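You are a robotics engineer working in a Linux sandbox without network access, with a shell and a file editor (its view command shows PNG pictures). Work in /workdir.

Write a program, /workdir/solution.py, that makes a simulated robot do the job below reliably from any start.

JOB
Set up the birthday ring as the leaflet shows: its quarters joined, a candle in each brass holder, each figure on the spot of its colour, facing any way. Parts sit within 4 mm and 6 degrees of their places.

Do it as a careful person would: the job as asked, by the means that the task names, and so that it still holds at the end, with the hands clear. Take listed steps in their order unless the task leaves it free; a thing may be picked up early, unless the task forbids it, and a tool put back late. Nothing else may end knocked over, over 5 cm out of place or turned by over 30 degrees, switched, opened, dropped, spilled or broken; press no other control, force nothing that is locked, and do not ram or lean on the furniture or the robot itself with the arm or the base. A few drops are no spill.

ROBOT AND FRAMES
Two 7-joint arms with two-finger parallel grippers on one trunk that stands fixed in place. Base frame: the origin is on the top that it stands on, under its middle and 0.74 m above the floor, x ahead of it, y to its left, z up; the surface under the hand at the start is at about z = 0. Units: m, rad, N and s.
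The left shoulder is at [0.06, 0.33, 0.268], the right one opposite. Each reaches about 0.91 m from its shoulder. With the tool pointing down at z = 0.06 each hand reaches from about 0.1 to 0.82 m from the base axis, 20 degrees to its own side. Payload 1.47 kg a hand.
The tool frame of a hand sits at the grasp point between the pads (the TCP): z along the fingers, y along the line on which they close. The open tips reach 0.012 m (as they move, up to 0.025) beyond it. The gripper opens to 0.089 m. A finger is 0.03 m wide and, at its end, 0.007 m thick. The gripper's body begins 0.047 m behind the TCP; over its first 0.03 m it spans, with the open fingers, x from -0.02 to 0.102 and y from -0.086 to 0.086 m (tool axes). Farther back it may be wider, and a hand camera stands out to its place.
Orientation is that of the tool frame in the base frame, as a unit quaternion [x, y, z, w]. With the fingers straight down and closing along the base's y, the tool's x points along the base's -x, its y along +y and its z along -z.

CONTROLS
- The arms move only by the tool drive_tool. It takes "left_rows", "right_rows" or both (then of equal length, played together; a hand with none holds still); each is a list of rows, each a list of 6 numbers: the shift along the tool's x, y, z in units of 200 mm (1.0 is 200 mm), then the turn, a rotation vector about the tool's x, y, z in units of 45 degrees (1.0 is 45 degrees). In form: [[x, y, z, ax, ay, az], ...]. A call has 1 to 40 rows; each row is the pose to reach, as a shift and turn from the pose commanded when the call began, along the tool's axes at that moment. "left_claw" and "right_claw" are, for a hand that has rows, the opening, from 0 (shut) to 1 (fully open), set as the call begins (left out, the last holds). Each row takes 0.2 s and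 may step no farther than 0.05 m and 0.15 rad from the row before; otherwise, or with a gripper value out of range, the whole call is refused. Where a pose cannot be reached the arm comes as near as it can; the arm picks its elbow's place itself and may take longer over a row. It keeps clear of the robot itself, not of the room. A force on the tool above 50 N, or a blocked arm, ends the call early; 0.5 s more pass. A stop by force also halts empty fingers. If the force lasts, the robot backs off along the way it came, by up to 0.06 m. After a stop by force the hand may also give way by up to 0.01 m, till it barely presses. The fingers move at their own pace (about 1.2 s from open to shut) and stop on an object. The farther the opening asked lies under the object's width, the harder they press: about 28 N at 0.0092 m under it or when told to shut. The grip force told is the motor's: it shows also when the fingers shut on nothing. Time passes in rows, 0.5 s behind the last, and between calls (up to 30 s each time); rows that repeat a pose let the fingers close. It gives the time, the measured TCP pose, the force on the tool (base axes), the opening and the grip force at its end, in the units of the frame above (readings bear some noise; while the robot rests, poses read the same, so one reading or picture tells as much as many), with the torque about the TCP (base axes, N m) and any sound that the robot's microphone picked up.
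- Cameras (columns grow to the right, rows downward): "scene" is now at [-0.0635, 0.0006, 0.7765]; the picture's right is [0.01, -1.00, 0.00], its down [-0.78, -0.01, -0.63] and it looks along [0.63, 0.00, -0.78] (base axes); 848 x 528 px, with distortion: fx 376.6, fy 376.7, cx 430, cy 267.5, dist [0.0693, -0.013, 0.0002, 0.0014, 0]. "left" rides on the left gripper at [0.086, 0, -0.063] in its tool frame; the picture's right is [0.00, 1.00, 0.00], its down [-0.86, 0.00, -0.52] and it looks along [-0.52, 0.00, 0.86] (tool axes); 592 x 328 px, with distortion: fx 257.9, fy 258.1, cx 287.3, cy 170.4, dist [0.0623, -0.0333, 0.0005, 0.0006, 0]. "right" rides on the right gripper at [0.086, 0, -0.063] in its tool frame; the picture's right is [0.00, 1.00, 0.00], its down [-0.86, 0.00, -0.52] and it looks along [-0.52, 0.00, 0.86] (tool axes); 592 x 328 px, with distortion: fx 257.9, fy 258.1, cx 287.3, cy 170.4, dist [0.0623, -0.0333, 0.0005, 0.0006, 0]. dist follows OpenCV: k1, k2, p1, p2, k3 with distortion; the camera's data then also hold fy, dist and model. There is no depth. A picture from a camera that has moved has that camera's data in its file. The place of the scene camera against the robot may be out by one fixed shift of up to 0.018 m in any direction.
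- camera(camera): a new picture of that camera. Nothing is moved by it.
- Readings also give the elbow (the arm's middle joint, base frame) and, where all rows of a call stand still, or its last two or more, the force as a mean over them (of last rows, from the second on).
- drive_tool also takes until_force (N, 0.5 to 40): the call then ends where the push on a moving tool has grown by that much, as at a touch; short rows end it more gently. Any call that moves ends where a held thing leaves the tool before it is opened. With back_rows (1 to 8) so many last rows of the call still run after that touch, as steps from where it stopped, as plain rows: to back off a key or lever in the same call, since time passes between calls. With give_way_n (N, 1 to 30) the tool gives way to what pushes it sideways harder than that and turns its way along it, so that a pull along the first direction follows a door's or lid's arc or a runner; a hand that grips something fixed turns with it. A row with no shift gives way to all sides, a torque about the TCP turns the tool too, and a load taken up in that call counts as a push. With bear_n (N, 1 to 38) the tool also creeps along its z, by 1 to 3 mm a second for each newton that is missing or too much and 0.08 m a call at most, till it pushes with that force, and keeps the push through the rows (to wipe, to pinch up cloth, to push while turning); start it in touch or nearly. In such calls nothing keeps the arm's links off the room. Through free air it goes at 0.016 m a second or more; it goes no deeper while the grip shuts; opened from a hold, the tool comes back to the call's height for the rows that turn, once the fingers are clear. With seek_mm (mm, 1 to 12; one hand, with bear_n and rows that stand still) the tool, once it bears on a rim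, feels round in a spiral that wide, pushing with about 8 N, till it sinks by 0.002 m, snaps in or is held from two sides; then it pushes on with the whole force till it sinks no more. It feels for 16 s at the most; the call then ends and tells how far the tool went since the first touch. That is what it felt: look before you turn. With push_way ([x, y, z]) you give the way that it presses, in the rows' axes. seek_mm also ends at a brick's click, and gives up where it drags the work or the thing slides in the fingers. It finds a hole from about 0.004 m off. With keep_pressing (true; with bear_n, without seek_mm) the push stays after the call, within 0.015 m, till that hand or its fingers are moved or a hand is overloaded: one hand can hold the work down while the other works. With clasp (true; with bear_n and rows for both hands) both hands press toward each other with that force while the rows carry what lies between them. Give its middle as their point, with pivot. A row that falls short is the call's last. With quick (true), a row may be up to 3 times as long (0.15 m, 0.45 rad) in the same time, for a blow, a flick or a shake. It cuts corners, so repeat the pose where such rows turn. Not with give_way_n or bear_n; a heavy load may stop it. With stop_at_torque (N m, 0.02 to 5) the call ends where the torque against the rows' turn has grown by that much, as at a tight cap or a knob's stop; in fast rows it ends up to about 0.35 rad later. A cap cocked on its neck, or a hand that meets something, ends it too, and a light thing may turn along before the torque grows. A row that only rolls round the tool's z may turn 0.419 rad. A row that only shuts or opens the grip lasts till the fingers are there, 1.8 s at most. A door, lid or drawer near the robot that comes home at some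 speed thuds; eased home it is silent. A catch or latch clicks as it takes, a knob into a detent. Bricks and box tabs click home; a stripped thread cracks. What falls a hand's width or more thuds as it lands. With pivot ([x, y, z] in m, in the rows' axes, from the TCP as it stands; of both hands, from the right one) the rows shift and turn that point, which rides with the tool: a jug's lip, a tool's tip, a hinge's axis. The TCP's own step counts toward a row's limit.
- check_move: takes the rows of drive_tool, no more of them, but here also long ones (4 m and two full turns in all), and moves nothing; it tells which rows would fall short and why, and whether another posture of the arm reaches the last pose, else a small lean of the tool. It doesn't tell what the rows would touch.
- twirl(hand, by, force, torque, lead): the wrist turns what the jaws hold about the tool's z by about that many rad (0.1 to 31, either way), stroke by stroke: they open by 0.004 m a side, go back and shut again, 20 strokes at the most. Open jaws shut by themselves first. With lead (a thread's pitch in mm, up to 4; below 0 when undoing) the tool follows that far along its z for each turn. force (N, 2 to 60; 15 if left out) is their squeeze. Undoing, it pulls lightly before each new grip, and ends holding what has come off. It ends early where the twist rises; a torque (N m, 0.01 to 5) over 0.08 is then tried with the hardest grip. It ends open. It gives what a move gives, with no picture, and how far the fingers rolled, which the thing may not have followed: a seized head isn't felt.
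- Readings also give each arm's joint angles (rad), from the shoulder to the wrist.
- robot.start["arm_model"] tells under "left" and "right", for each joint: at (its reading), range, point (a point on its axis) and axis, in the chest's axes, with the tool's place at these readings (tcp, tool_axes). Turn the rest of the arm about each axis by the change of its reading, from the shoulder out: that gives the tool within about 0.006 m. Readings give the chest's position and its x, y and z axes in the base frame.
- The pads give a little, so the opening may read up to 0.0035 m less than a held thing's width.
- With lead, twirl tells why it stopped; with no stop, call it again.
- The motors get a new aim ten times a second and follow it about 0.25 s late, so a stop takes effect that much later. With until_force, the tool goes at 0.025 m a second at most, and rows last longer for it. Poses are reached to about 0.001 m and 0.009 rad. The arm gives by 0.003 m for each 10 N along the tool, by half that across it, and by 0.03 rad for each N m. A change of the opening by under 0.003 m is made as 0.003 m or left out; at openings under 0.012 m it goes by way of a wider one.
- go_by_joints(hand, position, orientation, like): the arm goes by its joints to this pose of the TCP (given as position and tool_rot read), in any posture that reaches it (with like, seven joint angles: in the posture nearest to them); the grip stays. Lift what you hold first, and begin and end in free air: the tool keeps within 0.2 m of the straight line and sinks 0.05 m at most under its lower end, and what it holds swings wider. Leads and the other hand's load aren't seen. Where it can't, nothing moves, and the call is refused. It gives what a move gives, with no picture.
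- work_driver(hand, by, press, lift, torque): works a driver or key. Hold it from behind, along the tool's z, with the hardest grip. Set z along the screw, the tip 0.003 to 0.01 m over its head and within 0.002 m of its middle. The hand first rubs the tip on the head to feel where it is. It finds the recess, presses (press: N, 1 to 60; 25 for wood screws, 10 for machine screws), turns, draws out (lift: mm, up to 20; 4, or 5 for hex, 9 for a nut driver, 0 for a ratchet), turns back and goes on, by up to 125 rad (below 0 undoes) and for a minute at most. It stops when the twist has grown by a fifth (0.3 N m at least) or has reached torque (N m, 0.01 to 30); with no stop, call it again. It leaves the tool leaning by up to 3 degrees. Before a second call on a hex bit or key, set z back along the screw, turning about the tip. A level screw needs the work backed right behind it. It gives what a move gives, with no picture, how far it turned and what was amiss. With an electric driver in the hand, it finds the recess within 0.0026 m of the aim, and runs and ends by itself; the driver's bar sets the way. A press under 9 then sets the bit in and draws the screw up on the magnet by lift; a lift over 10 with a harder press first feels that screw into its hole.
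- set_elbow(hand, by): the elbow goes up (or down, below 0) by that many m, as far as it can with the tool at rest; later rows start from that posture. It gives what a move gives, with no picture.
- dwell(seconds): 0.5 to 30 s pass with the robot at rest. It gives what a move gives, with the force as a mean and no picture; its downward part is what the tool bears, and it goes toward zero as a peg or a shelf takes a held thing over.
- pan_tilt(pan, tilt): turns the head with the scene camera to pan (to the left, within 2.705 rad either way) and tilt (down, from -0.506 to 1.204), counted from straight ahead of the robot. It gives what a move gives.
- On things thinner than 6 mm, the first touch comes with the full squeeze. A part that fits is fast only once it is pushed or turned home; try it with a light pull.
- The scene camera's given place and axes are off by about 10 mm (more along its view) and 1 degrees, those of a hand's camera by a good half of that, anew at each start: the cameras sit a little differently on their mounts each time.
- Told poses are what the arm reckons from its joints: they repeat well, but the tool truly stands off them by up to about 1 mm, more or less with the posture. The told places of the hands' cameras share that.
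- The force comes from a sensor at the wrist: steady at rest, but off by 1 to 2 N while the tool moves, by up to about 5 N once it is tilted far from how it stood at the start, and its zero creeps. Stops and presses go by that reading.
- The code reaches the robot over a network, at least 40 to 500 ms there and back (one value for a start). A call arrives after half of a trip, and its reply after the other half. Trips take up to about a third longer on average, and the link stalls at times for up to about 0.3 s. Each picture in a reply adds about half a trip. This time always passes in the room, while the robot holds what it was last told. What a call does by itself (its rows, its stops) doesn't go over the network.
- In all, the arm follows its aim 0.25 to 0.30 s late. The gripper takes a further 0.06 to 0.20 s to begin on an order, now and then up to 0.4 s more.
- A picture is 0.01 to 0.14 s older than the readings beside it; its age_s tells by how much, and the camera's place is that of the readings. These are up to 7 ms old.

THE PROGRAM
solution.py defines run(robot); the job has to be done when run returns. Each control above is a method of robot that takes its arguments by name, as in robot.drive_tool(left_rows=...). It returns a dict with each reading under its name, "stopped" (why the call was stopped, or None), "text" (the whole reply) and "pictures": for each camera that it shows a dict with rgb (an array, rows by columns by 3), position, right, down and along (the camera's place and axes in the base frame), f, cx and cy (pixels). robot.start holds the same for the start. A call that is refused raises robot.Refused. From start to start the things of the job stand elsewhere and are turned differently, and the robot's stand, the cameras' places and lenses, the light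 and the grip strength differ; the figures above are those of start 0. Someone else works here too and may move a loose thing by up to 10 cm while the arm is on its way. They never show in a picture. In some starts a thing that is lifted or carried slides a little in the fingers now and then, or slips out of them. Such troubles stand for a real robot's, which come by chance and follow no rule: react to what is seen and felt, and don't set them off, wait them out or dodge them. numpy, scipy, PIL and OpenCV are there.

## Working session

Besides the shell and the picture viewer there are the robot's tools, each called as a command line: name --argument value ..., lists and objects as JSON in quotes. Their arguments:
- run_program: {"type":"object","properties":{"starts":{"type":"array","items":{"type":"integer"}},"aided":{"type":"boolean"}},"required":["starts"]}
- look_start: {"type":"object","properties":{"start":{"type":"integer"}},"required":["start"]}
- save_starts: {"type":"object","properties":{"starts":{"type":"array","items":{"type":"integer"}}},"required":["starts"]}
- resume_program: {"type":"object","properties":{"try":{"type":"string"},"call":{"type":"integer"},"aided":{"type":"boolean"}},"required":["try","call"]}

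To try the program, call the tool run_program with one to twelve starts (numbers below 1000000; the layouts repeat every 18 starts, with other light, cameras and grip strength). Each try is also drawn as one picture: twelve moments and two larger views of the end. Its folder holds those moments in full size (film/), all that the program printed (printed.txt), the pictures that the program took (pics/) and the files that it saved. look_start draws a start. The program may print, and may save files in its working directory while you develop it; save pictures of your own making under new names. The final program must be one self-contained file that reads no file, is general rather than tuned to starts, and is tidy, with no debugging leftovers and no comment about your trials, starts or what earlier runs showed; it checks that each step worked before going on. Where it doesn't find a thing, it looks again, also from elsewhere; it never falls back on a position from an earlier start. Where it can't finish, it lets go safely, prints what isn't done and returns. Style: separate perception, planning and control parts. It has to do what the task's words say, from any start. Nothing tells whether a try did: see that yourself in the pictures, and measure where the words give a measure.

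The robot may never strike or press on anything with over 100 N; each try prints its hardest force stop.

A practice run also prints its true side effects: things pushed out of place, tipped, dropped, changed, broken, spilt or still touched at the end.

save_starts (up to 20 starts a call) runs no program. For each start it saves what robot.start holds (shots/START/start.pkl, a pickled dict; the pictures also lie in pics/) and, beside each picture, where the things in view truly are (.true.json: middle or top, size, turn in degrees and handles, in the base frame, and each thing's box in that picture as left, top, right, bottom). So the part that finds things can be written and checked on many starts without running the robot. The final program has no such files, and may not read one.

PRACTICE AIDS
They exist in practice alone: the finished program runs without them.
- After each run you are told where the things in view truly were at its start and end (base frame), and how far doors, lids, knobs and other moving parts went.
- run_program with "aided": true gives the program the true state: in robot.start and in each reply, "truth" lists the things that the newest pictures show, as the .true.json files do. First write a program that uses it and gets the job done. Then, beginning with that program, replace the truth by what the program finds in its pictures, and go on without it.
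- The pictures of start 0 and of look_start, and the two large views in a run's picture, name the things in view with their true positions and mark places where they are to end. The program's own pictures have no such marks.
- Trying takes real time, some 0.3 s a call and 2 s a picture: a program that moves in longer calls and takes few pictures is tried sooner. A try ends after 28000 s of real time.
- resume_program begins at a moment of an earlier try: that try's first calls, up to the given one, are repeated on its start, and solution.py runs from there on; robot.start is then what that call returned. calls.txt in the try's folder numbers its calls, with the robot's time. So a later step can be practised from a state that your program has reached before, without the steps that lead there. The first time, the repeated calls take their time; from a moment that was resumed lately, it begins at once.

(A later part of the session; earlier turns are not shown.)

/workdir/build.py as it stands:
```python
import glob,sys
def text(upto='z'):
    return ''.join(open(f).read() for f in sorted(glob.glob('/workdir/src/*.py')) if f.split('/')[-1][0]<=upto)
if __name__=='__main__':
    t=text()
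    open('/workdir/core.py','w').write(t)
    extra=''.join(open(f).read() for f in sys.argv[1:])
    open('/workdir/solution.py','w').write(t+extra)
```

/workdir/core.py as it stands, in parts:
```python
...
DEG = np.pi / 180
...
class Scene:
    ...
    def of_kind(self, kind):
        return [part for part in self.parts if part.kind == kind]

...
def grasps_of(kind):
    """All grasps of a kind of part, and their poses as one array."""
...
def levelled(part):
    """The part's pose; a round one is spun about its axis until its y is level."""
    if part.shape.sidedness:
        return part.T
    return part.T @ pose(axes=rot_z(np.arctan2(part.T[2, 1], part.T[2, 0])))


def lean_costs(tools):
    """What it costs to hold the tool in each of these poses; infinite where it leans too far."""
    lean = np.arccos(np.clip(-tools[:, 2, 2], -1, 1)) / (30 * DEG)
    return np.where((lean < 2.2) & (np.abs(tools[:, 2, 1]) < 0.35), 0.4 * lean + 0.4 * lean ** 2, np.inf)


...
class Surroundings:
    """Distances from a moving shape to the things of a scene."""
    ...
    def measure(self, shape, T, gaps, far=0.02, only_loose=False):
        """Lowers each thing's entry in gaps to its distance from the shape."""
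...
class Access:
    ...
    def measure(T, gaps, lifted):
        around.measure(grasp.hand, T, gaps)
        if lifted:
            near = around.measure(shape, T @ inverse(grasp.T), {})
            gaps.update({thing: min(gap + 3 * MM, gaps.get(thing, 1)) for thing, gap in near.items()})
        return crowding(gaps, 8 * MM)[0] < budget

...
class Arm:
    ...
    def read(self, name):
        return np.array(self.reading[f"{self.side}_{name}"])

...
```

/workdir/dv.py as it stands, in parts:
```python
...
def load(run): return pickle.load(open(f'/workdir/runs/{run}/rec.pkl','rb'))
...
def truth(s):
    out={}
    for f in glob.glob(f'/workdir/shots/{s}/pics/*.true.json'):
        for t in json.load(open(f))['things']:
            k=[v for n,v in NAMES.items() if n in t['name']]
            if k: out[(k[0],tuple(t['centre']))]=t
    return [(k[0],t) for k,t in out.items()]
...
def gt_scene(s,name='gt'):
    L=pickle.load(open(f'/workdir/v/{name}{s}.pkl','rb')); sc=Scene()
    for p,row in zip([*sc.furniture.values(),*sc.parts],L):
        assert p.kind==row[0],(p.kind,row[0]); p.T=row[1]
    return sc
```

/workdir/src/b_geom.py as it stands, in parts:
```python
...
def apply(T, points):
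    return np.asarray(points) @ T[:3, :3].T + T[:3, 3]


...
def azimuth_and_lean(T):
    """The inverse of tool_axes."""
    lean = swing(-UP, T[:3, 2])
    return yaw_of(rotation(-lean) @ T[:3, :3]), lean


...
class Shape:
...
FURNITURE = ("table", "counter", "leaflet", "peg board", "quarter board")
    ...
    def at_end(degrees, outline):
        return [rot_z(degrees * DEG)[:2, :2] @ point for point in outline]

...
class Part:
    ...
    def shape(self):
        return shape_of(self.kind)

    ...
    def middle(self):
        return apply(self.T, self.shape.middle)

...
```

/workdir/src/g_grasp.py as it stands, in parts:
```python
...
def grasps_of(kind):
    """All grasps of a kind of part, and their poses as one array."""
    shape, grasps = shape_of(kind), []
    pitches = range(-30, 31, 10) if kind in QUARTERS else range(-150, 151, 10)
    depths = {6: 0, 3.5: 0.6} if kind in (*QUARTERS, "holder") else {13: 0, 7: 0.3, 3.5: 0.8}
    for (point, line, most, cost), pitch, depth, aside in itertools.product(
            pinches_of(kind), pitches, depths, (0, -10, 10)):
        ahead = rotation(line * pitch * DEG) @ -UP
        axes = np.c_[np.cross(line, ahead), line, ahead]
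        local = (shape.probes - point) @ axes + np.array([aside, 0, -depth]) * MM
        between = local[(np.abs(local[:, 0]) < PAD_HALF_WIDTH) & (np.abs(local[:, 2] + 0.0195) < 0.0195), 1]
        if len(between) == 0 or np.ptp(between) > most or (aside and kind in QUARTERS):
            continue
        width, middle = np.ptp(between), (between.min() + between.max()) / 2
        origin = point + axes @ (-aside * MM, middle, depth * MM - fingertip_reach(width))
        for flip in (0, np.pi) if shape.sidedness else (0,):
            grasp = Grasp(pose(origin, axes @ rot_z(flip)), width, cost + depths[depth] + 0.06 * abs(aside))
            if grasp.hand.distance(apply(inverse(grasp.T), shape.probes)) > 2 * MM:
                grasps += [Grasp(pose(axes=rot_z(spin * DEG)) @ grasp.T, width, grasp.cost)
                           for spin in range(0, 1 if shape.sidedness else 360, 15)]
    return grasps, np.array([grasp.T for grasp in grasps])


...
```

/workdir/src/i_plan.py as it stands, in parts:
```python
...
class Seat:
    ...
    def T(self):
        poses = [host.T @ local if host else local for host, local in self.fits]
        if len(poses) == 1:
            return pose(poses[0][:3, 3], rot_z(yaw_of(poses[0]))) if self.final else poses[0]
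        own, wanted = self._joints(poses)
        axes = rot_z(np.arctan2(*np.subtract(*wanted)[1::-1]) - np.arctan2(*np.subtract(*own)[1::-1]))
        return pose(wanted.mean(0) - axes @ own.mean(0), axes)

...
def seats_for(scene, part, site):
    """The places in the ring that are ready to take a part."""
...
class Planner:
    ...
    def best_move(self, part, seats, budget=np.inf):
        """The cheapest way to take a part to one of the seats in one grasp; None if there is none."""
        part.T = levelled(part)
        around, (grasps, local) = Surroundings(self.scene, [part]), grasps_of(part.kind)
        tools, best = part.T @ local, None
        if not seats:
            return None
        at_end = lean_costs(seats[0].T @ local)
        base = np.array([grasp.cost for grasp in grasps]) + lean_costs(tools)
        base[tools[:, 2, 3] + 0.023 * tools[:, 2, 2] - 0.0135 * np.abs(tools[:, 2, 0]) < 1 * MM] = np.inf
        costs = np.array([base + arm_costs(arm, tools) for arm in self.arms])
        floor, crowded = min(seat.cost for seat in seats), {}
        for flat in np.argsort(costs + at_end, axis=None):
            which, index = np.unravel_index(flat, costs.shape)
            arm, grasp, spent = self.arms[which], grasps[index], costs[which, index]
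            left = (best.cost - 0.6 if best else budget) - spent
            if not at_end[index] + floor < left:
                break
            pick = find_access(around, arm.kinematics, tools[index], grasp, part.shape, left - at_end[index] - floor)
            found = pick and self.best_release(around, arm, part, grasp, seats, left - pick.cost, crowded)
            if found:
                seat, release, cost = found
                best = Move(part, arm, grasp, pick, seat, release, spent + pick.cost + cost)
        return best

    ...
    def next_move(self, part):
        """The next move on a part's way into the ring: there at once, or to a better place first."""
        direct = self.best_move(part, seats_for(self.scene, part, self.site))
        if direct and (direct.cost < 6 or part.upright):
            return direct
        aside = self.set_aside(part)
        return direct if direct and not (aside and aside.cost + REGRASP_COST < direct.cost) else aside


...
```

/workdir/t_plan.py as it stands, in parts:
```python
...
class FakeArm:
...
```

```bash
cd /workdir; sed -i 's/local = (shape.probes - point) @ axes/local = (shape.edge_points - point) @ axes/' src/g_grasp.py; python build.py; cat > t_planall.sh <<'E'
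export OMP_NUM_THREADS=1 OPENBLAS_NUM_THREADS=1
(python t_plan.py 0 1 2 3 4 5 6 7 8 >v/o1.txt 2>&1 & python t_plan.py 9 10 11 12 13 14 15 16 17 > v/o2.txt 2>&1; wait); cat v/o1.txt v/o2.txt | sed 's/  */ /g; s/\[ /[/g; s/ \]/]/g; s/0\././g'
E
time bash t_planall.sh
```

```text
== start 0 site [.502 .002] 30 1.1s
 holder l c4.0 (g.6 p1.4 r.1) w21 [.543 .415 .044] az-47 lean31 -> [.408 -.053 .05] az0 lean30 FINAL 15 14 1.0s
 blocked: lighthouse l c15.9 (g.0 p13.4 r.1) w12 [.47 .411 .054] az30 lean40 -> [.55 .101 .059] az-30 lean40 FINAL ['candle']
 candle l c.2 (g.0 p.0 r.0) w12 [.441 .37 .072] az9 lean0 -> [.36 .34 .067] az-0 lean0 tilt0 13 5 1.1s
 lighthouse l c3.9 (g.0 p1.4 r.1) w12 [.47 .411 .054] az30 lean40 -> [.55 .101 .059] az-30 lean40 FINAL 12 17 .2s
 moves 21 placed 20 7s
== start 1 site [.458 .014] 45 .7s
 boat l c12.3 (g2.9 p.2 r.1) w40 [.536 .093 .03] az-79 lean10 -> [.543 .078 .031] az-89 lean10 tilt96 14 4 1.2s
 boat l c7.0 (g2.9 p.2 r.0) w40 [.544 .083 .033] az-92 lean37 -> [.598 .074 .031] az15 lean60 tilt0 8 26 .1s
 heart l c7.3 (g2.9 p.1 r.0) w38 [.449 .093 .028] az67 lean46 -> [.306 .319 .056] az-75 lean50 tilt0 16 27 .8s
 moves 23 placed 20 4s
/workdir/core.py:1424: RuntimeWarning: invalid value encountered in scalar subtract
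 left = (best.cost - .6 if best else budget) - spent
== start 2 site [.49 -.002] 0 .5s
 NO MOVE
 blocked: red r c1.4 (g1.3 p.3 r.3) w50 [.54 -.319 .035] az-69 lean0 -> [.453 .101 .027] az-160 lean0 FINAL ['house']
 NO MOVE
 STUCK ['red']
 holder l c1.5 (g.0 p1.0 r.0) w21 [.662 .32 .047] az-3 lean0 -> [.64 .12 .041] az-15 lean0 tilt0 13 8 .0s
 holder l c.1 (g.0 p.0 r.0) w21 [.64 .12 .041] az-15 lean0 -> [.64 .12 .041] az-15 lean0 tilt0 3 3 .0s
 holder l c.1 (g.0 p.0 r.0) w21 [.64 .12 .041] az-15 lean0 -> [.64 .12 .041] az-15 lean0 tilt0 3 3 .0s
 holder l c.1 (g.0 p.0 r.0) w21 [.64 .12 .041] az-15 lean0 -> [.64 .12 .041] az-15 lean0 tilt0 3 3 .0s
 holder l c.1 (g.0 p.0 r.0) w21 [.64 .12 .041] az-15 lean0 -> [.64 .12 .041] az-15 lean0 tilt0 3 3 .0s
 holder l c.1 (g.0 p.0 r.0) w21 [.64 .12 .041] az-15 lean0 -> [.64 .12 .041] az-15 lean0 tilt0 3 3 .0s
 holder l c.1 (g.0 p.0 r.0) w21 [.64 .12 .041] az-15 lean0 -> [.64 .12 .041] az-15 lean0 tilt0 3 3 .0s
 holder l c.1 (g.0 p.0 r.0) w21 [.64 .12 .041] az-15 lean0 -> [.64 .12 .041] az-15 lean0 tilt0 3 3 .0s
 holder l c.1 (g.0 p.0 r.0) w21 [.64 .12 .041] az-15 lean0 -> [.64 .12 .041] az-15 lean0 tilt0 3 3 .0s
 holder l c.1 (g.0 p.0 r.0) w21 [.64 .12 .041] az-15 lean0 -> [.64 .12 .041] az-15 lean0 tilt0 3 3 .0s
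 holder l c.1 (g.0 p.0 r.0) w21 [.64 .12 .041] az-15 lean0 -> [.64 .12 .041] az-15 lean0 tilt0 3 3 .0s
 star l c.5 (g.0 p.0 r.0) w12 [.588 .259 .062] az10 lean0 -> [.34 .28 .056] az-15 lean0 tilt0 6 9 .0s
 star l c.0 (g.0 p.0 r.0) w12 [.34 .28 .056] az-15 lean0 -> [.34 .28 .056] az-15 lean0 tilt0 3 3 .0s
 star l c.0 (g.0 p.0 r.0) w12 [.34 .28 .056] az-15 lean0 -> [.34 .28 .056] az-15 lean0 tilt0 3 3 .0s
 star l c.0 (g.0 p.0 r.0) w12 [.34 .28 .056] az-15 lean0 -> [.34 .28 .056] az-15 lean0 tilt0 3 3 .0s
 star l c.0 (g.0 p.0 r.0) w12 [.34 .28 .056] az-15 lean0 -> [.34 .28 .056] az-15 lean0 tilt0 3 3 .0s
 star l c.0 (g.0 p.0 r.0) w12 [.34 .28 .056] az-15 lean0 -> [.34 .28 .056] az-15 lean0 tilt0 3 3 .0s
 star l c.0 (g.0 p.0 r.0) w12 [.34 .28 .056] az-15 lean0 -> [.34 .28 .056] az-15 lean0 tilt0 3 3 .0s
 star l c.0 (g.0 p.0 r.0) w12 [.34 .28 .056] az-15 lean0 -> [.34 .28 .056] az-15 lean0 tilt0 3 3 .0s
 star l c.0 (g.0 p.0 r.0) w12 [.34 .28 .056] az-15 lean0 -> [.34 .28 .056] az-15 lean0 tilt0 3 3 .0s
 star l c.0 (g.0 p.0 r.0) w12 [.34 .28 .056] az-15 lean0 -> [.34 .28 .056] az-15 lean0 tilt0 3 3 .0s
 star l c.0 (g.0 p.0 r.0) w12 [.34 .28 .056] az-15 lean0 -> [.34 .28 .056] az-15 lean0 tilt0 3 3 .0s
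 star l c.0 (g.0 p.0 r.0) w12 [.34 .28 .056] az-15 lean0 -> [.34 .28 .056] az-15 lean0 tilt0 3 3 .0s
 star l c.0 (g.0 p.0 r.0) w12 [.34 .28 .056] az-15 lean0 -> [.34 .28 .056] az-15 lean0 tilt0 3 3 .0s
 star l c.0 (g.0 p.0 r.0) w12 [.34 .28 .056] az-15 lean0 -> [.34 .28 .056] az-15 lean0 tilt0 3 3 .0s
 heart l c.6 (g.0 p.0 r.0) w12 [.512 .198 .062] az-91 lean1 -> [.34 .36 .056] az0 lean0 tilt0 10 15 .5s
 heart l c.0 (g.0 p.0 r.0) w12 [.34 .36 .056] az0 lean0 -> [.34 .36 .056] az0 lean0 tilt0 3 3 .4s
 heart l c.0 (g.0 p.0 r.0) w12 [.34 .36 .056] az0 lean0 -> [.34 .36 .056] az0 lean0 tilt0 3 3 .4s
 heart l c.0 (g.0 p.0 r.0) w12 [.34 .36 .056] az0 lean0 -> [.34 .36 .056] az0 lean0 tilt0 3 3 .4s
 heart l c.0 (g.0 p.0 r.0) w12 [.34 .36 .056] az0 lean0 -> [.34 .36 .056] az0 lean0 tilt0 3 3 .4s
 heart l c.0 (g.0 p.0 r.0) w12 [.34 .36 .056] az0 lean0 -> [.34 .36 .056] az0 lean0 tilt0 3 3 .4s
 heart l c.0 (g.0 p.0 r.0) w12 [.34 .36 .056] az0 lean0 -> [.34 .36 .056] az0 lean0 tilt0 3 3 .4s
 heart l c.0 (g.0 p.0 r.0) w12 [.34 .36 .056] az0 lean0 -> [.34 .36 .056] az0 lean0 tilt0 3 3 .4s
 heart l c.0 (g.0 p.0 r.0) w12 [.34 .36 .056] az0 lean0 -> [.34 .36 .056] az0 lean0 tilt0 3 3 .4s
 heart l c.0 (g.0 p.0 r.0) w12 [.34 .36 .056] az0 lean0 -> [.34 .36 .056] az0 lean0 tilt0 3 3 .4s
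 heart l c.0 (g.0 p.0 r.0) w12 [.34 .36 .056] az0 lean0 -> [.34 .36 .056] az0 lean0 tilt0 3 3 .4s
 heart l c.0 (g.0 p.0 r.0) w12 [.34 .36 .056] az0 lean0 -> [.34 .36 .056] az0 lean0 tilt0 3 3 .4s
 heart l c.0 (g.0 p.0 r.0) w12 [.34 .36 .056] az0 lean0 -> [.34 .36 .056] az0 lean0 tilt0 3 3 .4s
 candle l c.5 (g.0 p.0 r.0) w12 [.44 .324 .072] az-7 lean0 -> [.38 .32 .067] az-0 lean0 tilt0 12 4 .1s
 candle l c.4 (g.0 p.0 r.0) w12 [.38 .32 .067] az-0 lean0 -> [.38 .32 .067] az-0 lean0 tilt0 3 3 .1s
 candle l c.4 (g.0 p.0 r.0) w12 [.38 .32 .067] az-0 lean0 -> [.38 .32 .067] az-0 lean0 tilt0 3 3 .1s
 candle l c.4 (g.0 p.0 r.0) w12 [.38 .32 .067] az-0 lean0 -> [.38 .32 .067] az-0 lean0 tilt0 3 3 .1s
 candle l c.4 (g.0 p.0 r.0) w12 [.38 .32 .067] az-0 lean0 -> [.38 .32 .067] az-0 lean0 tilt0 3 3 .1s
 candle l c.4 (g.0 p.0 r.0) w12 [.38 .32 .067] az-0 lean0 -> [.38 .32 .067] az-0 lean0 tilt0 3 3 .1s
 candle l c.4 (g.0 p.0 r.0) w12 [.38 .32 .067] az-0 lean0 -> [.38 .32 .067] az-0 lean0 tilt0 3 3 .1s
 candle l c.4 (g.0 p.0 r.0) w12 [.38 .32 .067] az-0 lean0 -> [.38 .32 .067] az-0 lean0 tilt0 3 3 .1s
 candle l c.4 (g.0 p.0 r.0) w12 [.38 .32 .067] az-0 lean0 -> [.38 .32 .067] az-0 lean0 tilt0 3 3 .1s
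 candle l c.4 (g.0 p.0 r.0) w12 [.38 .32 .067] az-0 lean0 -> [.38 .32 .067] az-0 lean0 tilt0 3 3 .1s
 candle l c.4 (g.0 p.0 r.0) w12 [.38 .32 .067] az-0 lean0 -> [.38 .32 .067] az-0 lean0 tilt0 3 3 .1s
 moves 59 placed 10 10s
== start 3 site [.498 -.01] 60 .4s
 moves 20 placed 20 1s
== start 4 site [.482 -.006] 0 .4s
 holder l c8.3 (g.0 p1.4 r.2) w21 [.666 .435 .029] az91 lean16 -> [.36 .372 .029] az-90 lean0 tilt90 19 33 1.7s
 holder l c4.2 (g.6 p.1 r.1) w21 [.36 .364 .03] az90 lean50 -> [.33 .363 .031] az-60 lean40 tilt0 33 26 .2s
 moves 22 placed 20 4s
== start 5 site [.486 .002] 60 .4s
 blocked: holder l c14.2 (g.0 p12.7 r.1) w21 [.423 .408 .041] az-58 lean21 -> [.575 -.051 .046] az165 lean20 FINAL ['candle']
 candle l c.4 (g.0 p.1 r.0) w12 [.448 .378 .072] az8 lean0 -> [.36 .28 .067] az-15 lean0 tilt0 11 6 1.3s
 moves 21 placed 20 5s
== start 6 site [.486 .002] 0 .5s
 boat r c12.7 (g2.9 p.2 r.1) w40 [.474 .107 .03] az91 lean10 -> [.523 .078 .031] az91 lean10 tilt96 16 4 1.4s
 boat r c7.6 (g2.9 p.2 r.2) w40 [.523 .083 .032] az-92 lean37 -> [.366 .118 .031] az105 lean60 tilt0 32 32 1.0s
 holder r c3.6 (g.6 p.0 r.1) w21 [.638 .127 .033] az79 lean38 -> [.64 .08 .031] az-90 lean40 tilt0 10 26 .0s
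 moves 23 placed 20 4s
== start 7 site [.474 -.002] 0 .4s
 holder l c6.6 (g.0 p.1 r.0) w21 [.724 .388 .029] az1 lean12 -> [.634 .094 .029] az-135 lean0 tilt90 11 22 1.9s
 holder l c4.2 (g.6 p.1 r.1) w21 [.629 .089 .03] az45 lean50 -> [.63 .083 .031] az-120 lean40 tilt0 33 27 .1s
 moves 22 placed 20 3s
== start 8 site [.462 .026] 45 .5s
 heart l c11.9 (g2.9 p.1 r.1) w38 [.524 .126 .027] az-79 lean4 -> [.614 .074 .027] az-135 lean4 tilt96 14 11 .5s
 heart l c6.7 (g2.9 p.1 r.0) w38 [.601 .061 .029] az45 lean46 -> [.609 .081 .056] az-120 lean50 tilt0 33 26 .1s
 house l c5.3 (g.9 p1.7 r.0) w12 [.474 .405 .051] az-37 lean41 -> [.365 -.019 .057] az-60 lean40 FINAL 14 13 .2s
 moves 22 placed 20 3s
== start 9 site [.466 -.006] 60 1.2s
 blocked: holder l c17.0 (g.6 p13.3 r.3) w21 [.451 .409 .043] az-85 lean39 -> [.415 -.1 .049] az15 lean40 FINAL ['candle']
 candle l c.2 (g.0 p.0 r.0) w12 [.449 .377 .071] az-0 lean1 -> [.36 .32 .067] az-0 lean0 tilt0 10 5 2.0s
 holder l c5.0 (g.6 p1.3 r.3) w21 [.451 .409 .043] az-85 lean39 -> [.415 -.1 .049] az15 lean40 FINAL 19 25 .9s
 moves 21 placed 20 7s
/workdir/core.py:1424: RuntimeWarning: invalid value encountered in scalar subtract
 left = (best.cost - .6 if best else budget) - spent
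== start 10 site [.47 .002] 0 .5s
 NO MOVE
 holder r c5.4 (g.6 p.1 r.1) w21 [.678 .117 .029] az87 lean52 -> [.66 .08 .031] az-90 lean40 tilt0 21 28 .1s
 NO MOVE
 blocked: blue r c8.3 (g.0 p.0 r.0) w50 [.446 -.069 .026] az-3 lean0 -> [.579 .002 .027] az90 lean0 FINAL ['house']
 NO MOVE
 STUCK ['blue']
 red r c.8 (g.0 p.4 r.2) w50 [.543 -.289 .035] az90 lean1 -> [.58 -.328 .036] az0 lean0 tilt0 32 15 .1s
 red r c.3 (g.0 p.2 r.2) w50 [.58 -.328 .036] az0 lean0 -> [.58 -.328 .036] az0 lean0 tilt0 3 3 .1s
 red r c.3 (g.0 p.2 r.2) w50 [.58 -.328 .036] az0 lean0 -> [.58 -.328 .036] az0 lean0 tilt0 3 3 .1s
 red r c.3 (g.0 p.2 r.2) w50 [.58 -.328 .036] az0 lean0 -> [.58 -.328 .036] az0 lean0 tilt0 3 3 .1s
 red r c.3 (g.0 p.2 r.2) w50 [.58 -.328 .036] az0 lean0 -> [.58 -.328 .036] az0 lean0 tilt0 3 3 .1s
 red r c.3 (g.0 p.2 r.2) w50 [.58 -.328 .036] az0 lean0 -> [.58 -.328 .036] az0 lean0 tilt0 3 3 .1s
 red r c.3 (g.0 p.2 r.2) w50 [.58 -.328 .036] az0 lean0 -> [.58 -.328 .036] az0 lean0 tilt0 3 3 .1s
 red r c.3 (g.0 p.2 r.2) w50 [.58 -.328 .036] az0 lean0 -> [.58 -.328 .036] az0 lean0 tilt0 3 3 .1s
 red r c.3 (g.0 p.2 r.2) w50 [.58 -.328 .036] az0 lean0 -> [.58 -.328 .036] az0 lean0 tilt0 3 3 .1s
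 red r c.3 (g.0 p.2 r.2) w50 [.58 -.328 .036] az0 lean0 -> [.58 -.328 .036] az0 lean0 tilt0 3 3 .1s
 red r c.3 (g.0 p.2 r.2) w50 [.58 -.328 .036] az0 lean0 -> [.58 -.328 .036] az0 lean0 tilt0 3 3 .1s
 red r c.3 (g.0 p.2 r.2) w50 [.58 -.328 .036] az0 lean0 -> [.58 -.328 .036] az0 lean0 tilt0 3 3 .1s
 red r c.3 (g.0 p.2 r.2) w50 [.58 -.328 .036] az0 lean0 -> [.58 -.328 .036] az0 lean0 tilt0 3 3 .1s
 red r c.3 (g.0 p.2 r.2) w50 [.58 -.328 .036] az0 lean0 -> [.58 -.328 .036] az0 lean0 tilt0 3 3 .1s
 yellow r c.8 (g.0 p.2 r.2) w50 [.454 -.241 .035] az101 lean0 -> [.522 -.251 .036] az11 lean0 tilt0 16 15 .1s
 yellow r c.4 (g.0 p.2 r.2) w50 [.522 -.251 .036] az11 lean0 -> [.522 -.251 .036] az11 lean0 tilt0 3 3 .1s
 yellow r c.4 (g.0 p.2 r.2) w50 [.522 -.251 .036] az11 lean0 -> [.522 -.251 .036] az11 lean0 tilt0 3 3 .1s
 yellow r c.4 (g.0 p.2 r.2) w50 [.522 -.251 .036] az11 lean0 -> [.522 -.251 .036] az11 lean0 tilt0 3 3 .1s
 yellow r c.4 (g.0 p.2 r.2) w50 [.522 -.251 .036] az11 lean0 -> [.522 -.251 .036] az11 lean0 tilt0 3 3 .1s
 yellow r c.4 (g.0 p.2 r.2) w50 [.522 -.251 .036] az11 lean0 -> [.522 -.251 .036] az11 lean0 tilt0 3 3 .1s
 yellow r c.4 (g.0 p.2 r.2) w50 [.522 -.251 .036] az11 lean0 -> [.522 -.251 .036] az11 lean0 tilt0 3 3 .1s
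 yellow r c.4 (g.0 p.2 r.2) w50 [.522 -.251 .036] az11 lean0 -> [.522 -.251 .036] az11 lean0 tilt0 3 3 .1s
 yellow r c.4 (g.0 p.2 r.2) w50 [.522 -.251 .036] az11 lean0 -> [.522 -.251 .036] az11 lean0 tilt0 3 3 .1s
 yellow r c.4 (g.0 p.2 r.2) w50 [.522 -.251 .036] az11 lean0 -> [.522 -.251 .036] az11 lean0 tilt0 3 3 .1s
 yellow r c.4 (g.0 p.2 r.2) w50 [.522 -.251 .036] az11 lean0 -> [.522 -.251 .036] az11 lean0 tilt0 3 3 .1s
 yellow r c.4 (g.0 p.2 r.2) w50 [.522 -.251 .036] az11 lean0 -> [.522 -.251 .036] az11 lean0 tilt0 3 3 .1s
 yellow r c.4 (g.0 p.2 r.2) w50 [.522 -.251 .036] az11 lean0 -> [.522 -.251 .036] az11 lean0 tilt0 3 3 .1s
 yellow r c.4 (g.0 p.2 r.2) w50 [.522 -.251 .036] az11 lean0 -> [.522 -.251 .036] az11 lean0 tilt0 3 3 .1s
 holder l c1.0 (g.0 p.0 r.0) w21 [.66 .1 .041] az-15 lean0 -> [.66 .1 .041] az-15 lean0 tilt0 13 3 .0s
 holder l c.2 (g.0 p.0 r.0) w21 [.66 .1 .041] az-15 lean0 -> [.66 .1 .041] az-15 lean0 tilt0 3 3 .0s
 holder l c.2 (g.0 p.0 r.0) w21 [.66 .1 .041] az-15 lean0 -> [.66 .1 .041] az-15 lean0 tilt0 3 3 .0s
 holder l c.2 (g.0 p.0 r.0) w21 [.66 .1 .041] az-15 lean0 -> [.66 .1 .041] az-15 lean0 tilt0 3 3 .0s
 holder l c.2 (g.0 p.0 r.0) w21 [.66 .1 .041] az-15 lean0 -> [.66 .1 .041] az-15 lean0 tilt0 3 3 .0s
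 holder l c.2 (g.0 p.0 r.0) w21 [.66 .1 .041] az-15 lean0 -> [.66 .1 .041] az-15 lean0 tilt0 3 3 .0s
 holder l c.2 (g.0 p.0 r.0) w21 [.66 .1 .041] az-15 lean0 -> [.66 .1 .041] az-15 lean0 tilt0 3 3 .0s
 holder l c.2 (g.0 p.0 r.0) w21 [.66 .1 .041] az-15 lean0 -> [.66 .1 .041] az-15 lean0 tilt0 3 3 .0s
 holder l c.2 (g.0 p.0 r.0) w21 [.66 .1 .041] az-15 lean0 -> [.66 .1 .041] az-15 lean0 tilt0 3 3 .0s
 holder l c.2 (g.0 p.0 r.0) w21 [.66 .1 .041] az-15 lean0 -> [.66 .1 .041] az-15 lean0 tilt0 3 3 .0s
 holder l c.2 (g.0 p.0 r.0) w21 [.66 .1 .041] az-15 lean0 -> [.66 .1 .041] az-15 lean0 tilt0 3 3 .0s
 holder l c.2 (g.0 p.0 r.0) w21 [.66 .1 .041] az-15 lean0 -> [.66 .1 .041] az-15 lean0 tilt0 3 3 .0s
 holder l c.2 (g.0 p.0 r.0) w21 [.66 .1 .041] az-15 lean0 -> [.66 .1 .041] az-15 lean0 tilt0 3 3 .0s
 holder l c.2 (g.0 p.0 r.0) w21 [.66 .1 .041] az-15 lean0 -> [.66 .1 .041] az-15 lean0 tilt0 3 3 .0s
 star l c.5 (g.0 p.0 r.0) w12 [.523 .315 .062] az-90 lean0 -> [.36 .32 .056] az0 lean0 tilt0 13 15 .1s
 star l c.0 (g.0 p.0 r.0) w12 [.36 .32 .056] az0 lean0 -> [.36 .32 .056] az0 lean0 tilt0 3 3 .0s
 star l c.0 (g.0 p.0 r.0) w12 [.36 .32 .056] az0 lean0 -> [.36 .32 .056] az0 lean0 tilt0 3 3 .0s
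 star l c.0 (g.0 p.0 r.0) w12 [.36 .32 .056] az0 lean0 -> [.36 .32 .056] az0 lean0 tilt0 3 3 .0s
 star l c.0 (g.0 p.0 r.0) w12 [.36 .32 .056] az0 lean0 -> [.36 .32 .056] az0 lean0 tilt0 3 3 .0s
 star l c.0 (g.0 p.0 r.0) w12 [.36 .32 .056] az0 lean0 -> [.36 .32 .056] az0 lean0 tilt0 3 3 .0s
 star l c.0 (g.0 p.0 r.0) w12 [.36 .32 .056] az0 lean0 -> [.36 .32 .056] az0 lean0 tilt0 3 3 .0s
 star l c.0 (g.0 p.0 r.0) w12 [.36 .32 .056] az0 lean0 -> [.36 .32 .056] az0 lean0 tilt0 3 3 .0s
 star l c.0 (g.0 p.0 r.0) w12 [.36 .32 .056] az0 lean0 -> [.36 .32 .056] az0 lean0 tilt0 3 3 .0s
 star l c.0 (g.0 p.0 r.0) w12 [.36 .32 .056] az0 lean0 -> [.36 .32 .056] az0 lean0 tilt0 3 3 .0s
 star l c.0 (g.0 p.0 r.0) w12 [.36 .32 .056] az0 lean0 -> [.36 .32 .056] az0 lean0 tilt0 3 3 .0s
 star l c.0 (g.0 p.0 r.0) w12 [.36 .32 .056] az0 lean0 -> [.36 .32 .056] az0 lean0 tilt0 3 3 .0s
 star l c.0 (g.0 p.0 r.0) w12 [.36 .32 .056] az0 lean0 -> [.36 .32 .056] az0 lean0 tilt0 3 3 .0s
 star l c.0 (g.0 p.0 r.0) w12 [.36 .32 .056] az0 lean0 -> [.36 .32 .056] az0 lean0 tilt0 3 3 .0s
 four l c.5 (g.0 p.0 r.0) w12 [.523 .254 .062] az-90 lean1 -> [.36 .24 .056] az-15 lean0 tilt0 15 13 .4s
 four l c.0 (g.0 p.0 r.0) w12 [.36 .24 .056] az-15 lean0 -> [.36 .24 .056] az-15 lean0 tilt0 3 3 .3s
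 four l c.0 (g.0 p.0 r.0) w12 [.36 .24 .056] az-15 lean0 -> [.36 .24 .056] az-15 lean0 tilt0 3 3 .3s
 four l c.0 (g.0 p.0 r.0) w12 [.36 .24 .056] az-15 lean0 -> [.36 .24 .056] az-15 lean0 tilt0 3 3 .3s
 four l c.0 (g.0 p.0 r.0) w12 [.36 .24 .056] az-15 lean0 -> [.36 .24 .056] az-15 lean0 tilt0 3 3 .3s
 four l c.0 (g.0 p.0 r.0) w12 [.36 .24 .056] az-15 lean0 -> [.36 .24 .056] az-15 lean0 tilt0 3 3 .3s
 four l c.0 (g.0 p.0 r.0) w12 [.36 .24 .056] az-15 lean0 -> [.36 .24 .056] az-15 lean0 tilt0 3 3 .3s
 four l c.0 (g.0 p.0 r.0) w12 [.36 .24 .056] az-15 lean0 -> [.36 .24 .056] az-15 lean0 tilt0 3 3 .3s
 four l c.0 (g.0 p.0 r.0) w12 [.36 .24 .056] az-15 lean0 -> [.36 .24 .056] az-15 lean0 tilt0 3 3 .3s
 four l c.0 (g.0 p.0 r.0) w12 [.36 .24 .056] az-15 lean0 -> [.36 .24 .056] az-15 lean0 tilt0 3 3 .3s
 four l c.0 (g.0 p.0 r.0) w12 [.36 .24 .056] az-15 lean0 -> [.36 .24 .056] az-15 lean0 tilt0 3 3 .3s
 four l c.0 (g.0 p.0 r.0) w12 [.36 .24 .056] az-15 lean0 -> [.36 .24 .056] az-15 lean0 tilt0 3 3 .3s
 four l c.0 (g.0 p.0 r.0) w12 [.36 .24 .056] az-15 lean0 -> [.36 .24 .056] az-15 lean0 tilt0 3 3 .3s
 four l c.0 (g.0 p.0 r.0) w12 [.36 .24 .056] az-15 lean0 -> [.36 .24 .056] az-15 lean0 tilt0 3 3 .3s
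 candle l c.3 (g.0 p.0 r.0) w12 [.449 .253 .072] az-16 lean0 -> [.36 .16 .067] az-30 lean0 tilt0 5 6 .0s
 candle l c.0 (g.0 p.0 r.0) w12 [.36 .16 .067] az-30 lean0 -> [.36 .16 .067] az-30 lean0 tilt0 3 3 .0s
 candle l c.0 (g.0 p.0 r.0) w12 [.36 .16 .067] az-30 lean0 -> [.36 .16 .067] az-30 lean0 tilt0 3 3 .0s
 candle l c.0 (g.0 p.0 r.0) w12 [.36 .16 .067] az-30 lean0 -> [.36 .16 .067] az-30 lean0 tilt0 3 3 .0s
 candle l c.0 (g.0 p.0 r.0) w12 [.36 .16 .067] az-30 lean0 -> [.36 .16 .067] az-30 lean0 tilt0 3 3 .0s
 candle l c.0 (g.0 p.0 r.0) w12 [.36 .16 .067] az-30 lean0 -> [.36 .16 .067] az-30 lean0 tilt0 3 3 .0s
 candle l c.0 (g.0 p.0 r.0) w12 [.36 .16 .067] az-30 lean0 -> [.36 .16 .067] az-30 lean0 tilt0 3 3 .0s
 candle l c.0 (g.0 p.0 r.0) w12 [.36 .16 .067] az-30 lean0 -> [.36 .16 .067] az-30 lean0 tilt0 3 3 .0s
 candle l c.0 (g.0 p.0 r.0) w12 [.36 .16 .067] az-30 lean0 -> [.36 .16 .067] az-30 lean0 tilt0 3 3 .0s
 candle l c.0 (g.0 p.0 r.0) w12 [.36 .16 .067] az-30 lean0 -> [.36 .16 .067] az-30 lean0 tilt0 3 3 .0s
 candle l c.0 (g.0 p.0 r.0) w12 [.36 .16 .067] az-30 lean0 -> [.36 .16 .067] az-30 lean0 tilt0 3 3 .0s
 candle l c.0 (g.0 p.0 r.0) w12 [.36 .16 .067] az-30 lean0 -> [.36 .16 .067] az-30 lean0 tilt0 3 3 .0s
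 candle l c.0 (g.0 p.0 r.0) w12 [.36 .16 .067] az-30 lean0 -> [.36 .16 .067] az-30 lean0 tilt0 3 3 .0s
 candle l c.0 (g.0 p.0 r.0) w12 [.36 .16 .067] az-30 lean0 -> [.36 .16 .067] az-30 lean0 tilt0 3 3 .0s
 moves 85 placed 0 11s
== start 11 site [.498 .006] 15 .4s
 holder r c4.5 (g.6 p.1 r.1) w21 [.646 .125 .032] az91 lean38 -> [.64 .08 .031] az-90 lean40 tilt0 20 27 .1s
 holder l c3.7 (g.6 p2.0 r.1) w21 [.608 .421 .043] az67 lean20 -> [.395 -.023 .05] az-15 lean20 FINAL 24 17 .4s
 four l c4.4 (g.6 p2.1 r.0) w12 [.403 .42 .059] az-50 lean29 -> [.419 -.069 .065] az-60 lean30 FINAL 15 14 .2s
 moves 21 placed 20 2s
== start 12 site [.45 -.006] 30 .4s
 blocked: four l c13.4 (g.0 p12.2 r.0) w12 [.356 .411 .055] az-101 lean21 -> [.398 -.104 .061] az-45 lean20 FINAL ['candle']
 candle l c.6 (g.0 p.1 r.0) w12 [.399 .379 .072] az13 lean0 -> [.32 .2 .067] az-30 lean0 tilt0 15 8 .4s
 moves 21 placed 20 2s
== start 13 site [.534 .03] 45 .5s
 blocked: blue r c18.4 (g.7 p.0 r8.1) w50 [.5 .026 .027] az12 lean0 -> [.597 .119 .027] az145 lean0 FINAL ['holder', 'holder']
 holder l c1.4 (g.0 p.0 r.0) w21 [.663 .074 .042] az-17 lean0 -> [.38 .12 .041] az-30 lean0 tilt0 13 10 .7s
 blocked: boat l c16.4 (g2.3 p12.8 r.0) w40 [.405 .412 .05] az-93 lean20 -> [.642 .008 .054] az75 lean20 FINAL ['candle']
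 candle l c.4 (g.0 p.1 r.0) w12 [.449 .379 .073] az7 lean0 -> [.36 .28 .067] az-15 lean0 tilt0 9 6 .3s
 boat l c4.4 (g2.3 p.8 r.0) w40 [.405 .412 .05] az-93 lean20 -> [.642 .008 .054] az75 lean20 FINAL 16 30 .2s
 house l c3.9 (g1.8 p1.0 r.0) w37 [.575 .413 .06] az-68 lean20 -> [.432 -.003 .065] az-45 lean20 FINAL 15 30 .2s
 moves 22 placed 20 4s
== start 14 site [.49 .002] 15 .4s
 moves 20 placed 20 1s
== start 15 site [.486 -.006] 15 .4s
 fish l c5.4 (g2.3 p1.9 r.0) w40 [.443 .412 .06] az-87 lean20 -> [.464 -.112 .066] az-0 lean20 FINAL 13 18 .2s
 moves 20 placed 20 2s
== start 16 site [.486 .002] 0 .4s
 NO MOVE
 blocked: holder l c16.6 (g.6 p8.8 r.1) w21 [.63 .442 .033] az93 lean23 -> [.36 .325 .031] az-90 lean10 tilt90 ['lighthouse']
 lighthouse l c4.5 (g.9 p.5 r.0) w12 [.582 .407 .055] az-21 lean30 -> [.375 .211 .055] az-30 lean30 tilt0 9 10 1.4s
 NO MOVE
 STUCK ['holder']
 STUCK ['house']
 candle l c.2 (g.0 p.0 r.0) w12 [.449 .316 .071] az-5 lean0 -> [.36 .32 .067] az-0 lean0 tilt0 11 5 .0s
 candle l c.0 (g.0 p.0 r.0) w12 [.36 .32 .067] az-0 lean0 -> [.36 .32 .067] az-0 lean0 tilt0 3 3 .0s
 candle l c.0 (g.0 p.0 r.0) w12 [.36 .32 .067] az-0 lean0 -> [.36 .32 .067] az-0 lean0 tilt0 3 3 .0s
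 candle l c.0 (g.0 p.0 r.0) w12 [.36 .32 .067] az-0 lean0 -> [.36 .32 .067] az-0 lean0 tilt0 3 3 .0s
 candle l c.0 (g.0 p.0 r.0) w12 [.36 .32 .067] az-0 lean0 -> [.36 .32 .067] az-0 lean0 tilt0 3 3 .0s
 candle l c.0 (g.0 p.0 r.0) w12 [.36 .32 .067] az-0 lean0 -> [.36 .32 .067] az-0 lean0 tilt0 3 3 .0s
 candle l c.0 (g.0 p.0 r.0) w12 [.36 .32 .067] az-0 lean0 -> [.36 .32 .067] az-0 lean0 tilt0 3 3 .0s
 candle l c.0 (g.0 p.0 r.0) w12 [.36 .32 .067] az-0 lean0 -> [.36 .32 .067] az-0 lean0 tilt0 3 3 .0s
 candle l c.0 (g.0 p.0 r.0) w12 [.36 .32 .067] az-0 lean0 -> [.36 .32 .067] az-0 lean0 tilt0 3 3 .0s
 candle l c.0 (g.0 p.0 r.0) w12 [.36 .32 .067] az-0 lean0 -> [.36 .32 .067] az-0 lean0 tilt0 3 3 .0s
 candle l c.0 (g.0 p.0 r.0) w12 [.36 .32 .067] az-0 lean0 -> [.36 .32 .067] az-0 lean0 tilt0 3 3 .0s
 moves 29 placed 17 9s
== start 17 site [.494 -.002] 30 .4s
 moves 20 placed 20 1s
real	0m41.311s
user	1m20.355s
sys	0m0.223s
```

```bash
cd /workdir; python - <<'E'
s=open('src/i_plan.py').read()
s=s.replace('''        direct = self.best_move(part, seats_for(self.scene, part, self.site))
''','''        seats = seats_for(self.scene, part, self.site)
        if not seats:
            return None
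        direct = self.best_move(part, seats)
''')
s=s.replace('''            left = (best.cost - 0.6 if best else budget) - spent
            if not at_end[index] + floor < left:
                break
''','''            limit = best.cost - 0.6 if best else budget
            if not spent + at_end[index] + floor < limit:
                break
            left = limit - spent
''')
open('src/i_plan.py','w').write(s)
E
python build.py; python - <<'E'
from t_plan import *
for s,k,i in ((2,'house',0),(10,'holder',None),(16,'holder',None)):
    st=pickle.load(open(f'shots/{s}/start.pkl','rb')); sc=gt_scene(s); arms=[FakeArm(h,st) for h in('left','right')]
    p=sc.of_kind(k)[0] if i==0 else max(sc.of_kind(k),key=lambda p:p.middle[1])
    p.T=levelled(p); print(s,k,p.T[:3,3],p.T[:3,2],p.T[:3,0],apply(p.T,p.shape.corners).min(0),apply(p.T,p.shape.corners).max(0),sc.furniture['table'].T[:2,3],[t for kk,t in truth(s) if kk==k and t['tilt']>30])
    G,L=grasps_of(k); tools=p.T@L; ok=np.isfinite(lean_costs(tools)); low=tools[:, 2, 3] + 0.023 * tools[:, 2, 2] - 0.0135 * np.abs(tools[:, 2, 0])
    print(len(G),ok.sum(),np.sort(low[ok])[-8:])
    ar=Surroundings(sc,[p]); rows=[]
    for j in np.flatnonzero(ok&(low>-0.001)):
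        g=ar.measure(G[j].hand,tools[j],{}); az,le=azimuth_and_lean(tools[j])
        rows.append((min(v for t,v in g.items() if t.kind in FURNITURE),round(az/DEG),(le/DEG).round(),G[j].cost,{t.kind:round(v*1000,1) for t,v in g.items() if v<0.005}))
    for r in sorted(rows,key=lambda r:-r[0])[:6]: print('  ',r[1:])
E
```

```text
2 house [0.5208 0.13   0.0126] [-0.4988 -0.8587 -0.1177] [ 0.8665 -0.4912 -0.089 ] [ 0.4833  0.0768 -0.0005] [0.5271 0.1338 0.0218] [0.759  0.4405] []
968 216 [0.0045 0.0045 0.0045 0.0045 0.0048 0.0048 0.005  0.005 ]
   (61, array([-0.,  6.,  0.]), 2.9, {'table': np.float64(2.3)})
   (-119, array([-0.,  6.,  0.]), 2.9, {'table': np.float64(2.3)})
   (60, array([ 8.,  1., -0.]), 2.9, {'table': np.float64(2.1)})
   (-120, array([ 8.,  1., -0.]), 2.9, {'table': np.float64(2.1)})
   (61, array([-9., 11.,  0.]), 2.9, {'table': np.float64(1.8)})
   (-119, array([-9., 11.,  0.]), 2.9, {'table': np.float64(1.8)})
10 holder [0.5711 0.4193 0.0058] [-0.0741  0.9545  0.2887] [ 0.0223 -0.2879  0.9574] [ 0.5584  0.4171 -0.0012] [0.5805 0.4501 0.0242] [0.7581 0.4407] [{'name': 'brass candle holder', 'centre': [0.679, 0.134, 0.01], 'size': [0.021, 0.021, 0.029], 'yaw': -3.0, 'tilt': 90, 'foot_top_z': [-0.003, 0.023], 'box': [156, 229, 174, 240]}, {'name': 'brass candle holder', 'centre': [0.57, 0.433, 0.01], 'size': [0.021, 0.021, 0.029], 'yaw': -137.0, 'tilt': 77, 'foot_top_z': [-0.006, 0.026], 'box': [305, 186, 322, 198]}]
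4464 468 [0.0104 0.0104 0.0106 0.0106 0.0106 0.0106 0.0106 0.0106]
   (94, array([57.,  4., -0.]), 1.2, {'star': np.float64(1.5), 'lighthouse': np.float64(-13.7), 'fish': np.float64(-9.5)})
   (94, array([57.,  4., -0.]), 0.6, {'star': np.float64(1.5), 'lighthouse': np.float64(-14.0), 'fish': np.float64(-9.5), 'peg board': np.float64(4.4)})
   (-86, array([27.,  2., -0.]), 0.6, {'lighthouse': np.float64(-5.0), 'fish': np.float64(3.7), 'table': np.float64(3.4), 'counter': np.float64(2.7)})
   (-86, array([37.,  3., -0.]), 1.2, {'lighthouse': np.float64(-5.1), 'fish': np.float64(0.8), 'counter': np.float64(2.5)})
   (-85, array([ 38., -12.,   0.]), 1.2, {'fish': np.float64(-11.7), 'table': np.float64(2.2), 'counter': np.float64(3.7), 'peg board': np.float64(1.3)})
   (-86, array([27.,  2., -0.]), 0.0, {'lighthouse': np.float64(-5.0), 'fish': np.float64(2.3), 'table': np.float64(1.2), 'counter': np.float64(3.8)})
16 holder [0.6312 0.4187 0.0062] [-0.0554  0.971   0.2326] [ 0.0133 -0.2322  0.9726] [ 0.6192  0.417  -0.0009] [0.641  0.4494 0.0231] [0.7584 0.4393] [{'name': 'brass candle holder', 'centre': [0.631, 0.433, 0.01], 'size': [0.021, 0.021, 0.029], 'yaw': 41.0, 'tilt': 77, 'foot_top_z': [-0.006, 0.026], 'box': [341, 225, 358, 236]}]
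4464 468 [0.0096 0.0096 0.0096 0.0096 0.0097 0.0097 0.0097 0.0097]
   (-87, array([33.,  2., -0.]), 1.2, {'lighthouse': np.float64(-4.3)})
   (93, array([43.,  2., -0.]), 1.2, {'lighthouse': np.float64(-3.7)})
   (93, array([53.,  3., -0.]), 1.2, {'lighthouse': np.float64(3.6)})
   (93, array([33.,  2., -0.]), 1.2, {'lighthouse': np.float64(-4.3)})
   (93, array([43.,  2., -0.]), 0.6, {'lighthouse': np.float64(-5.3), 'table': np.float64(4.9)})
   (93, array([53.,  3., -0.]), 0.6, {'lighthouse': np.float64(2.1), 'table': np.float64(4.8)})
```

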